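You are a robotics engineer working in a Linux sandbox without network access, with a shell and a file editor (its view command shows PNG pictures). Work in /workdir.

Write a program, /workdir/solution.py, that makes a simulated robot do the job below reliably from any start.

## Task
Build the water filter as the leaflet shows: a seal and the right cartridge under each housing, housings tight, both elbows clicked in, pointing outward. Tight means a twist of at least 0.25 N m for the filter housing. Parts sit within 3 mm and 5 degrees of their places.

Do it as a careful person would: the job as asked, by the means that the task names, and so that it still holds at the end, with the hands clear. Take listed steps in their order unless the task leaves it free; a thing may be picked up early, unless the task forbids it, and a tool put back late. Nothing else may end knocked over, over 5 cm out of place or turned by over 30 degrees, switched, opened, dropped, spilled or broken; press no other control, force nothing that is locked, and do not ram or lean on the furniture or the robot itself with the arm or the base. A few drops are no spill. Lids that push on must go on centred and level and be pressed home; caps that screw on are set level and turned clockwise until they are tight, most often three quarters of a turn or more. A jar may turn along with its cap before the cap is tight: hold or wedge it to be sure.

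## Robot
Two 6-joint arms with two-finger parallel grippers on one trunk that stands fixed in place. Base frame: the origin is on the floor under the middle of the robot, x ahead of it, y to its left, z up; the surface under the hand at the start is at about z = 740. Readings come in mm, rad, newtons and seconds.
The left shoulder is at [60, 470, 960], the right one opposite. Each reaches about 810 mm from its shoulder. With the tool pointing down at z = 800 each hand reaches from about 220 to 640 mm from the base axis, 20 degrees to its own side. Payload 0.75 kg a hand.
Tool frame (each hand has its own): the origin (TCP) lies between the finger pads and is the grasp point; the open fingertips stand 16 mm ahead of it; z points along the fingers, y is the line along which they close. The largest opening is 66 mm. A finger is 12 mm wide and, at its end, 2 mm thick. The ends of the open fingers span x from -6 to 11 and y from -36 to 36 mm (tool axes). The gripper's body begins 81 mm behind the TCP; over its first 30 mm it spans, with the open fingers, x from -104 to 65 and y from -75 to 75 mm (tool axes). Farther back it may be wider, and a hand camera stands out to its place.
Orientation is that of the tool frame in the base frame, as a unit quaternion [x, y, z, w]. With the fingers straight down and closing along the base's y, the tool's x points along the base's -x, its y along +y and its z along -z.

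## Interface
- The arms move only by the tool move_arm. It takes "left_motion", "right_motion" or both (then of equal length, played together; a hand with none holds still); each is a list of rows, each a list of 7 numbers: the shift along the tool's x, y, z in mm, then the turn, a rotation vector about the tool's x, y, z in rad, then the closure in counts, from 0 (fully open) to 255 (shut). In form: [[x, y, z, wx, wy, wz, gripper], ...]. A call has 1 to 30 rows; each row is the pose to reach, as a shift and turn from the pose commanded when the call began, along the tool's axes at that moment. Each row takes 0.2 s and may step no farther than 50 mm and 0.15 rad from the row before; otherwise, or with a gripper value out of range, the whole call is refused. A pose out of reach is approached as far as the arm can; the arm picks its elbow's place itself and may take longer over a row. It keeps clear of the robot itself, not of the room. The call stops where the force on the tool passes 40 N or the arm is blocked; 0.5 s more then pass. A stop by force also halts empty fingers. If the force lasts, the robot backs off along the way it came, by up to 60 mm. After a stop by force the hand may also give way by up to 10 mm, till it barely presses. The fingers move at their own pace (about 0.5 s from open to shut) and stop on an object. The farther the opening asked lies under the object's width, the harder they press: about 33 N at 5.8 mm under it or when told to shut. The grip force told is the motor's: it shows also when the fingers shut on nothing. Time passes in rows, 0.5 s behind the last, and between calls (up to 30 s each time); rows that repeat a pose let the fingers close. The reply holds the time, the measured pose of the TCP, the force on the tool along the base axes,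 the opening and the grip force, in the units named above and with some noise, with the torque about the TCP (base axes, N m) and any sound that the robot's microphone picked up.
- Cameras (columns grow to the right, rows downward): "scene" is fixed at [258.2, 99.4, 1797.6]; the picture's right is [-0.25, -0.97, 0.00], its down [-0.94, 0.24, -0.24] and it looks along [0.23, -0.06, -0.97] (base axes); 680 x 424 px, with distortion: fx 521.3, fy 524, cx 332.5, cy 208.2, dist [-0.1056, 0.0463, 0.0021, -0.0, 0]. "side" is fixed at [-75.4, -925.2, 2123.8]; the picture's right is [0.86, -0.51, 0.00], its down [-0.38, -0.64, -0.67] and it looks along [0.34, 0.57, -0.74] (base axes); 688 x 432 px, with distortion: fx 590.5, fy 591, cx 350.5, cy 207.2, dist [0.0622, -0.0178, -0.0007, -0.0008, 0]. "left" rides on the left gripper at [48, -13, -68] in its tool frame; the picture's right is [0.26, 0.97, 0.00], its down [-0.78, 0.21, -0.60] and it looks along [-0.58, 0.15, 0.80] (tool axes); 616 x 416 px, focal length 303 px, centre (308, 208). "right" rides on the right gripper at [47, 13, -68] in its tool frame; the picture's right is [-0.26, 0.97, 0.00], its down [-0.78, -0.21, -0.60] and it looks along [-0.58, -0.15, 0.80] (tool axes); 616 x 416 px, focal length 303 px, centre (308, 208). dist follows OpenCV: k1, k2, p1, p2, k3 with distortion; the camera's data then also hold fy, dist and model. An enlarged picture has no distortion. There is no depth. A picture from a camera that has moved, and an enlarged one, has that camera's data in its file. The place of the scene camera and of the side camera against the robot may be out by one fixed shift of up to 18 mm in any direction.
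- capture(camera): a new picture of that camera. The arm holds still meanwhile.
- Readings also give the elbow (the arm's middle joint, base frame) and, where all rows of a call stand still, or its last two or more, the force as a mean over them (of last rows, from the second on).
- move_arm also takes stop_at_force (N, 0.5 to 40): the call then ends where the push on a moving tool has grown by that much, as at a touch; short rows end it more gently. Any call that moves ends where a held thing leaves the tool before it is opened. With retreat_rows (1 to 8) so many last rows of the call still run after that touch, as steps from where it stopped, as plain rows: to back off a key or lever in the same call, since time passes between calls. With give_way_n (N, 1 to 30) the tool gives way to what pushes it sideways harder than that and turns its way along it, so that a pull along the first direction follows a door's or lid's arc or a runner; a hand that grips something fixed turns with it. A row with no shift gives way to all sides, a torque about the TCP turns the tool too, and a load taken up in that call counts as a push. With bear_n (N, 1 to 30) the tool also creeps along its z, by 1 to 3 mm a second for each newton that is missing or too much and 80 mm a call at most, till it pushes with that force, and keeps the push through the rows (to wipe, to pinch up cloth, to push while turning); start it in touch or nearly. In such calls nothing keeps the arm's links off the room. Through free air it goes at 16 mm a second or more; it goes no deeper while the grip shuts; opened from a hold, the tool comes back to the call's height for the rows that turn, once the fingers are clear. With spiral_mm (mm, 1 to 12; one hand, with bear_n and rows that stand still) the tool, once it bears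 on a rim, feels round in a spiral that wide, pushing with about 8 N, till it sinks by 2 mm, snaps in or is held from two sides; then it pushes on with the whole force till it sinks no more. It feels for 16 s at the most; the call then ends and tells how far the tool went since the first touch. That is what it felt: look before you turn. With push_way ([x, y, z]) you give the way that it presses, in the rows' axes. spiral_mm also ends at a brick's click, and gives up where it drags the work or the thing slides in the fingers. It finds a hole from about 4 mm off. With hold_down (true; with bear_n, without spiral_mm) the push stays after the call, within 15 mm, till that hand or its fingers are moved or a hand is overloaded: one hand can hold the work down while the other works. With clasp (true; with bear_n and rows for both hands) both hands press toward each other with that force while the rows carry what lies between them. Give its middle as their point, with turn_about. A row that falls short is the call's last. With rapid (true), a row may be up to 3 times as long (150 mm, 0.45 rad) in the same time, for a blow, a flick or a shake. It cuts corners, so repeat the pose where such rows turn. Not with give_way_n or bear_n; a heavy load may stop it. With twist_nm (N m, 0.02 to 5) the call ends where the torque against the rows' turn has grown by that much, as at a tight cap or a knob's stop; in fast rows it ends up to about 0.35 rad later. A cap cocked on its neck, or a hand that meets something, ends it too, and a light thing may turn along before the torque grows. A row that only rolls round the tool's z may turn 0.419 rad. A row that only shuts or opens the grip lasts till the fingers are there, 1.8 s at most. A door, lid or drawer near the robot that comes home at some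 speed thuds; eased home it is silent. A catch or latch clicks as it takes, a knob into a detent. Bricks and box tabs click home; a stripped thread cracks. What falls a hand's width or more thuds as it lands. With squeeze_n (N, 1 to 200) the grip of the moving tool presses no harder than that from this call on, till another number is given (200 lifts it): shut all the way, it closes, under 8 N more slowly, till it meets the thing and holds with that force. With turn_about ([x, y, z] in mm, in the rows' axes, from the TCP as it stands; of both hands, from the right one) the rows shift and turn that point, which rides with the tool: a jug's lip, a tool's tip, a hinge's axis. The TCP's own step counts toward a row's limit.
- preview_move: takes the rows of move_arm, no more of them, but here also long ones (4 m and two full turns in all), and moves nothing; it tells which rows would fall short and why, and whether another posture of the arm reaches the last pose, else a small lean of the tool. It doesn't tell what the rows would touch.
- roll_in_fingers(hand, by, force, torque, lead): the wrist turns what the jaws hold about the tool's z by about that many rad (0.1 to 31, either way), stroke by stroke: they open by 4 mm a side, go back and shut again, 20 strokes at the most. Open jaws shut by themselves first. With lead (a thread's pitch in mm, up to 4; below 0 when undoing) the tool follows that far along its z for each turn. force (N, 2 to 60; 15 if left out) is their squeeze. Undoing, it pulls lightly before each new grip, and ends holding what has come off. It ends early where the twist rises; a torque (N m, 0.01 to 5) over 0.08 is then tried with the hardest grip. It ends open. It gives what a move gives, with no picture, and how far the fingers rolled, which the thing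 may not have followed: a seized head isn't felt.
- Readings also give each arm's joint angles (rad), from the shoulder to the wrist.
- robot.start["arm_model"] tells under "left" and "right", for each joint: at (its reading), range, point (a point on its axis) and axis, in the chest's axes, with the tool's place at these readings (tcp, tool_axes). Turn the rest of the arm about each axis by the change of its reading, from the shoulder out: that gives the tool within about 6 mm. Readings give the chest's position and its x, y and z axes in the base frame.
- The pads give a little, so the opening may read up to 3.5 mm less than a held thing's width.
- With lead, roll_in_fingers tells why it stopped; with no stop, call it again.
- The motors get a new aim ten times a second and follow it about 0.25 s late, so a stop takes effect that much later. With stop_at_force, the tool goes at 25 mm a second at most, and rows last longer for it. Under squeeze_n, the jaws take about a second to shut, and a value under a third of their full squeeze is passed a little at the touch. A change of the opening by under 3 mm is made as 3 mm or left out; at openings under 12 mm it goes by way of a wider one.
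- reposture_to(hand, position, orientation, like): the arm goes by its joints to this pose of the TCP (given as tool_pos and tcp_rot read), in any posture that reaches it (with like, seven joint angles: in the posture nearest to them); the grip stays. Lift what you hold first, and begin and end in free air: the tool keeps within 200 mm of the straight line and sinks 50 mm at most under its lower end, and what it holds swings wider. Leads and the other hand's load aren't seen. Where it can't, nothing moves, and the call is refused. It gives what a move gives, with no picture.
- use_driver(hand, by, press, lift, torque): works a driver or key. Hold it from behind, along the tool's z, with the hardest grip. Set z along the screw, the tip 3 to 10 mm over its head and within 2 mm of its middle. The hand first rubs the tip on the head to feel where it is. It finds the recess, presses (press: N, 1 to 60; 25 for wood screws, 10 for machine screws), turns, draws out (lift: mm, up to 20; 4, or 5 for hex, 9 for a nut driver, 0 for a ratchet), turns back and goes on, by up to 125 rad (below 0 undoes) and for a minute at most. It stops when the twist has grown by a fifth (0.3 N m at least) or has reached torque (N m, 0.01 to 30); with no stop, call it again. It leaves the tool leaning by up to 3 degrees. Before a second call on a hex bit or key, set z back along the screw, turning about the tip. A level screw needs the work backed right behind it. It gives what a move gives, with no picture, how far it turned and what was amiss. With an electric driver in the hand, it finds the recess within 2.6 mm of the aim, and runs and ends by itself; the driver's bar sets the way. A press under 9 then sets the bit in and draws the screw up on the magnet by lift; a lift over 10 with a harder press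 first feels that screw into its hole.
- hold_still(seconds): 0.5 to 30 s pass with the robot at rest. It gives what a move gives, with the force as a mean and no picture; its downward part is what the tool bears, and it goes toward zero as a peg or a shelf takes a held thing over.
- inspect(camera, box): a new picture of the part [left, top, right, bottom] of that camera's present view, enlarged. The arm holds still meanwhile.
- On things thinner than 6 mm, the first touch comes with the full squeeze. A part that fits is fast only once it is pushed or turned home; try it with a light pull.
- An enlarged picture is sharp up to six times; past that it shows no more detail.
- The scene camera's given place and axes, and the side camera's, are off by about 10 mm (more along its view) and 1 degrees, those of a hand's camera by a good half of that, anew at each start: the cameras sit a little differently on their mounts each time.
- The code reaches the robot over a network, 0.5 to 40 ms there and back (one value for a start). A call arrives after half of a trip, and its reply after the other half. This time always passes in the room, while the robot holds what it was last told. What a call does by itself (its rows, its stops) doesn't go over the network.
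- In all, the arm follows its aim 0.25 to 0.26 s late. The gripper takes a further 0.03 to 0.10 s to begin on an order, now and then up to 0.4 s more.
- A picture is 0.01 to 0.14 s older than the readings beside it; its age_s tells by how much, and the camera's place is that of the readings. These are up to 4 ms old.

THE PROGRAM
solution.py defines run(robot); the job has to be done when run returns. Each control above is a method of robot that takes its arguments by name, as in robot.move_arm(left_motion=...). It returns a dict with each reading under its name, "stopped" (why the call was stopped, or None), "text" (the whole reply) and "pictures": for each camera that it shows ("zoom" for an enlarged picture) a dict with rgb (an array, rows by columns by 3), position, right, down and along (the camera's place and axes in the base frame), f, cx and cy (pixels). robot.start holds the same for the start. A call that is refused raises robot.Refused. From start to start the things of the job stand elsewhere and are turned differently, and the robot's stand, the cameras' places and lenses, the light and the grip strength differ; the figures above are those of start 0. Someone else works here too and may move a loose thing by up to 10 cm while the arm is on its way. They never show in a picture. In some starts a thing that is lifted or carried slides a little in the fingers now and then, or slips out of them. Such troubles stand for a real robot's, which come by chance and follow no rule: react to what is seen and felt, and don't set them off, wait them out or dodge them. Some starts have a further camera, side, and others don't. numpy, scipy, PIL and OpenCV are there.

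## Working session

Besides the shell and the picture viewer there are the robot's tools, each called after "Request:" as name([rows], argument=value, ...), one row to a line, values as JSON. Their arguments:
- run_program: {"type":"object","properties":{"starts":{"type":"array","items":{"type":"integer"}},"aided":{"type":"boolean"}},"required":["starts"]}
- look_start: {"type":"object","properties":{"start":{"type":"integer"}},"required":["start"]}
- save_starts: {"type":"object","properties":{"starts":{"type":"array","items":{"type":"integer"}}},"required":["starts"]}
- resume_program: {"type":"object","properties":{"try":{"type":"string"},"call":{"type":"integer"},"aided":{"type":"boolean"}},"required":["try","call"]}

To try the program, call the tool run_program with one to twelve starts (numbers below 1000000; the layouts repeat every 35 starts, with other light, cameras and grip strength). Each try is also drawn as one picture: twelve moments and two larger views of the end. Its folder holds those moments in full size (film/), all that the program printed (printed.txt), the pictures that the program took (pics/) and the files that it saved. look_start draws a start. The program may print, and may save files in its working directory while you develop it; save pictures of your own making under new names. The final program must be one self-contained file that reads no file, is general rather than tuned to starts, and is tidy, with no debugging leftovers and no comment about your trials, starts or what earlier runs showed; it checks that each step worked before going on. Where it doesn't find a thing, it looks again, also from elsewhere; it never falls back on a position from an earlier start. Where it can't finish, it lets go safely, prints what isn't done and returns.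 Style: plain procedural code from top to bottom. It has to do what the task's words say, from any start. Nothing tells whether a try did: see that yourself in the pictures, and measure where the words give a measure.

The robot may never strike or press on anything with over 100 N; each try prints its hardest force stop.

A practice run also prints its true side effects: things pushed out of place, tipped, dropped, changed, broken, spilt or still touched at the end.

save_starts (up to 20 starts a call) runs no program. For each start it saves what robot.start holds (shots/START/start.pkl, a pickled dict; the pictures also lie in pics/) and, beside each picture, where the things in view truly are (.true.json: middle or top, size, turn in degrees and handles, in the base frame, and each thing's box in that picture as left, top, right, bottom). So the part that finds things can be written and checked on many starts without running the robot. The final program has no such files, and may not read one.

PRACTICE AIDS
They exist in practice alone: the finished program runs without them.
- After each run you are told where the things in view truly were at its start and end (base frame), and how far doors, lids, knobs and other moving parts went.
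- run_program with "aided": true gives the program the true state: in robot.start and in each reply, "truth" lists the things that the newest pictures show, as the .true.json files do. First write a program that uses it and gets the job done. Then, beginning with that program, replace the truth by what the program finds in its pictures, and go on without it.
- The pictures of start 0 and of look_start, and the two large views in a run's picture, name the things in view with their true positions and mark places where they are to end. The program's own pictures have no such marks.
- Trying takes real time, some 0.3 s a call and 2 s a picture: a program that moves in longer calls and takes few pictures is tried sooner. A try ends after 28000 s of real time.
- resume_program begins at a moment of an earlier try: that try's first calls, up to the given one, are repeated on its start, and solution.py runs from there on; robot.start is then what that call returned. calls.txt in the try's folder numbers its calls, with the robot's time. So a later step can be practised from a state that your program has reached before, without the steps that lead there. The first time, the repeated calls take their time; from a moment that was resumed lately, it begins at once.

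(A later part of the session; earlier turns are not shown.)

View /workdir/runs/055_start2058/film.png

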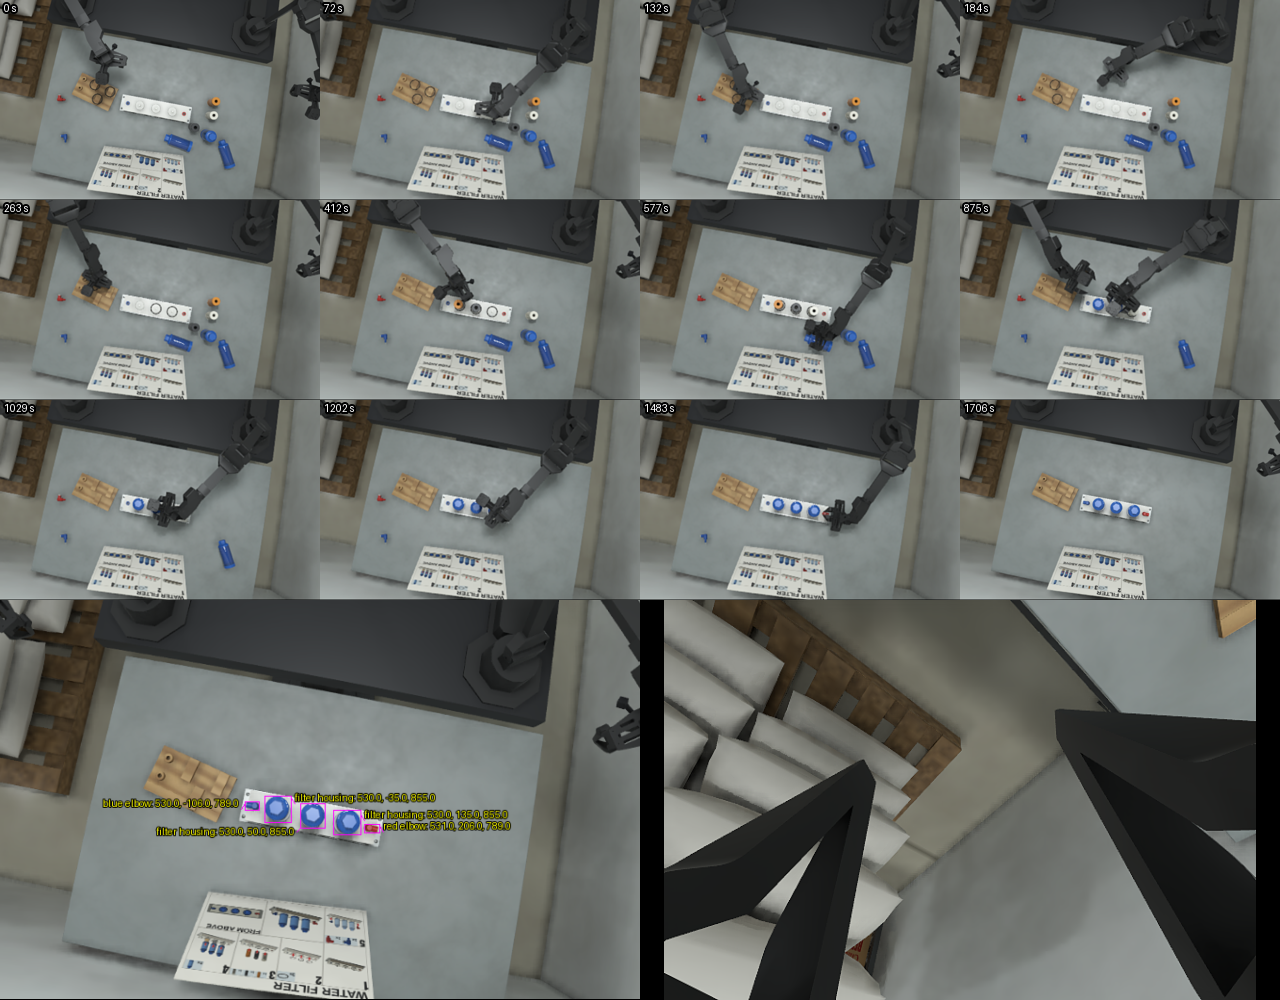

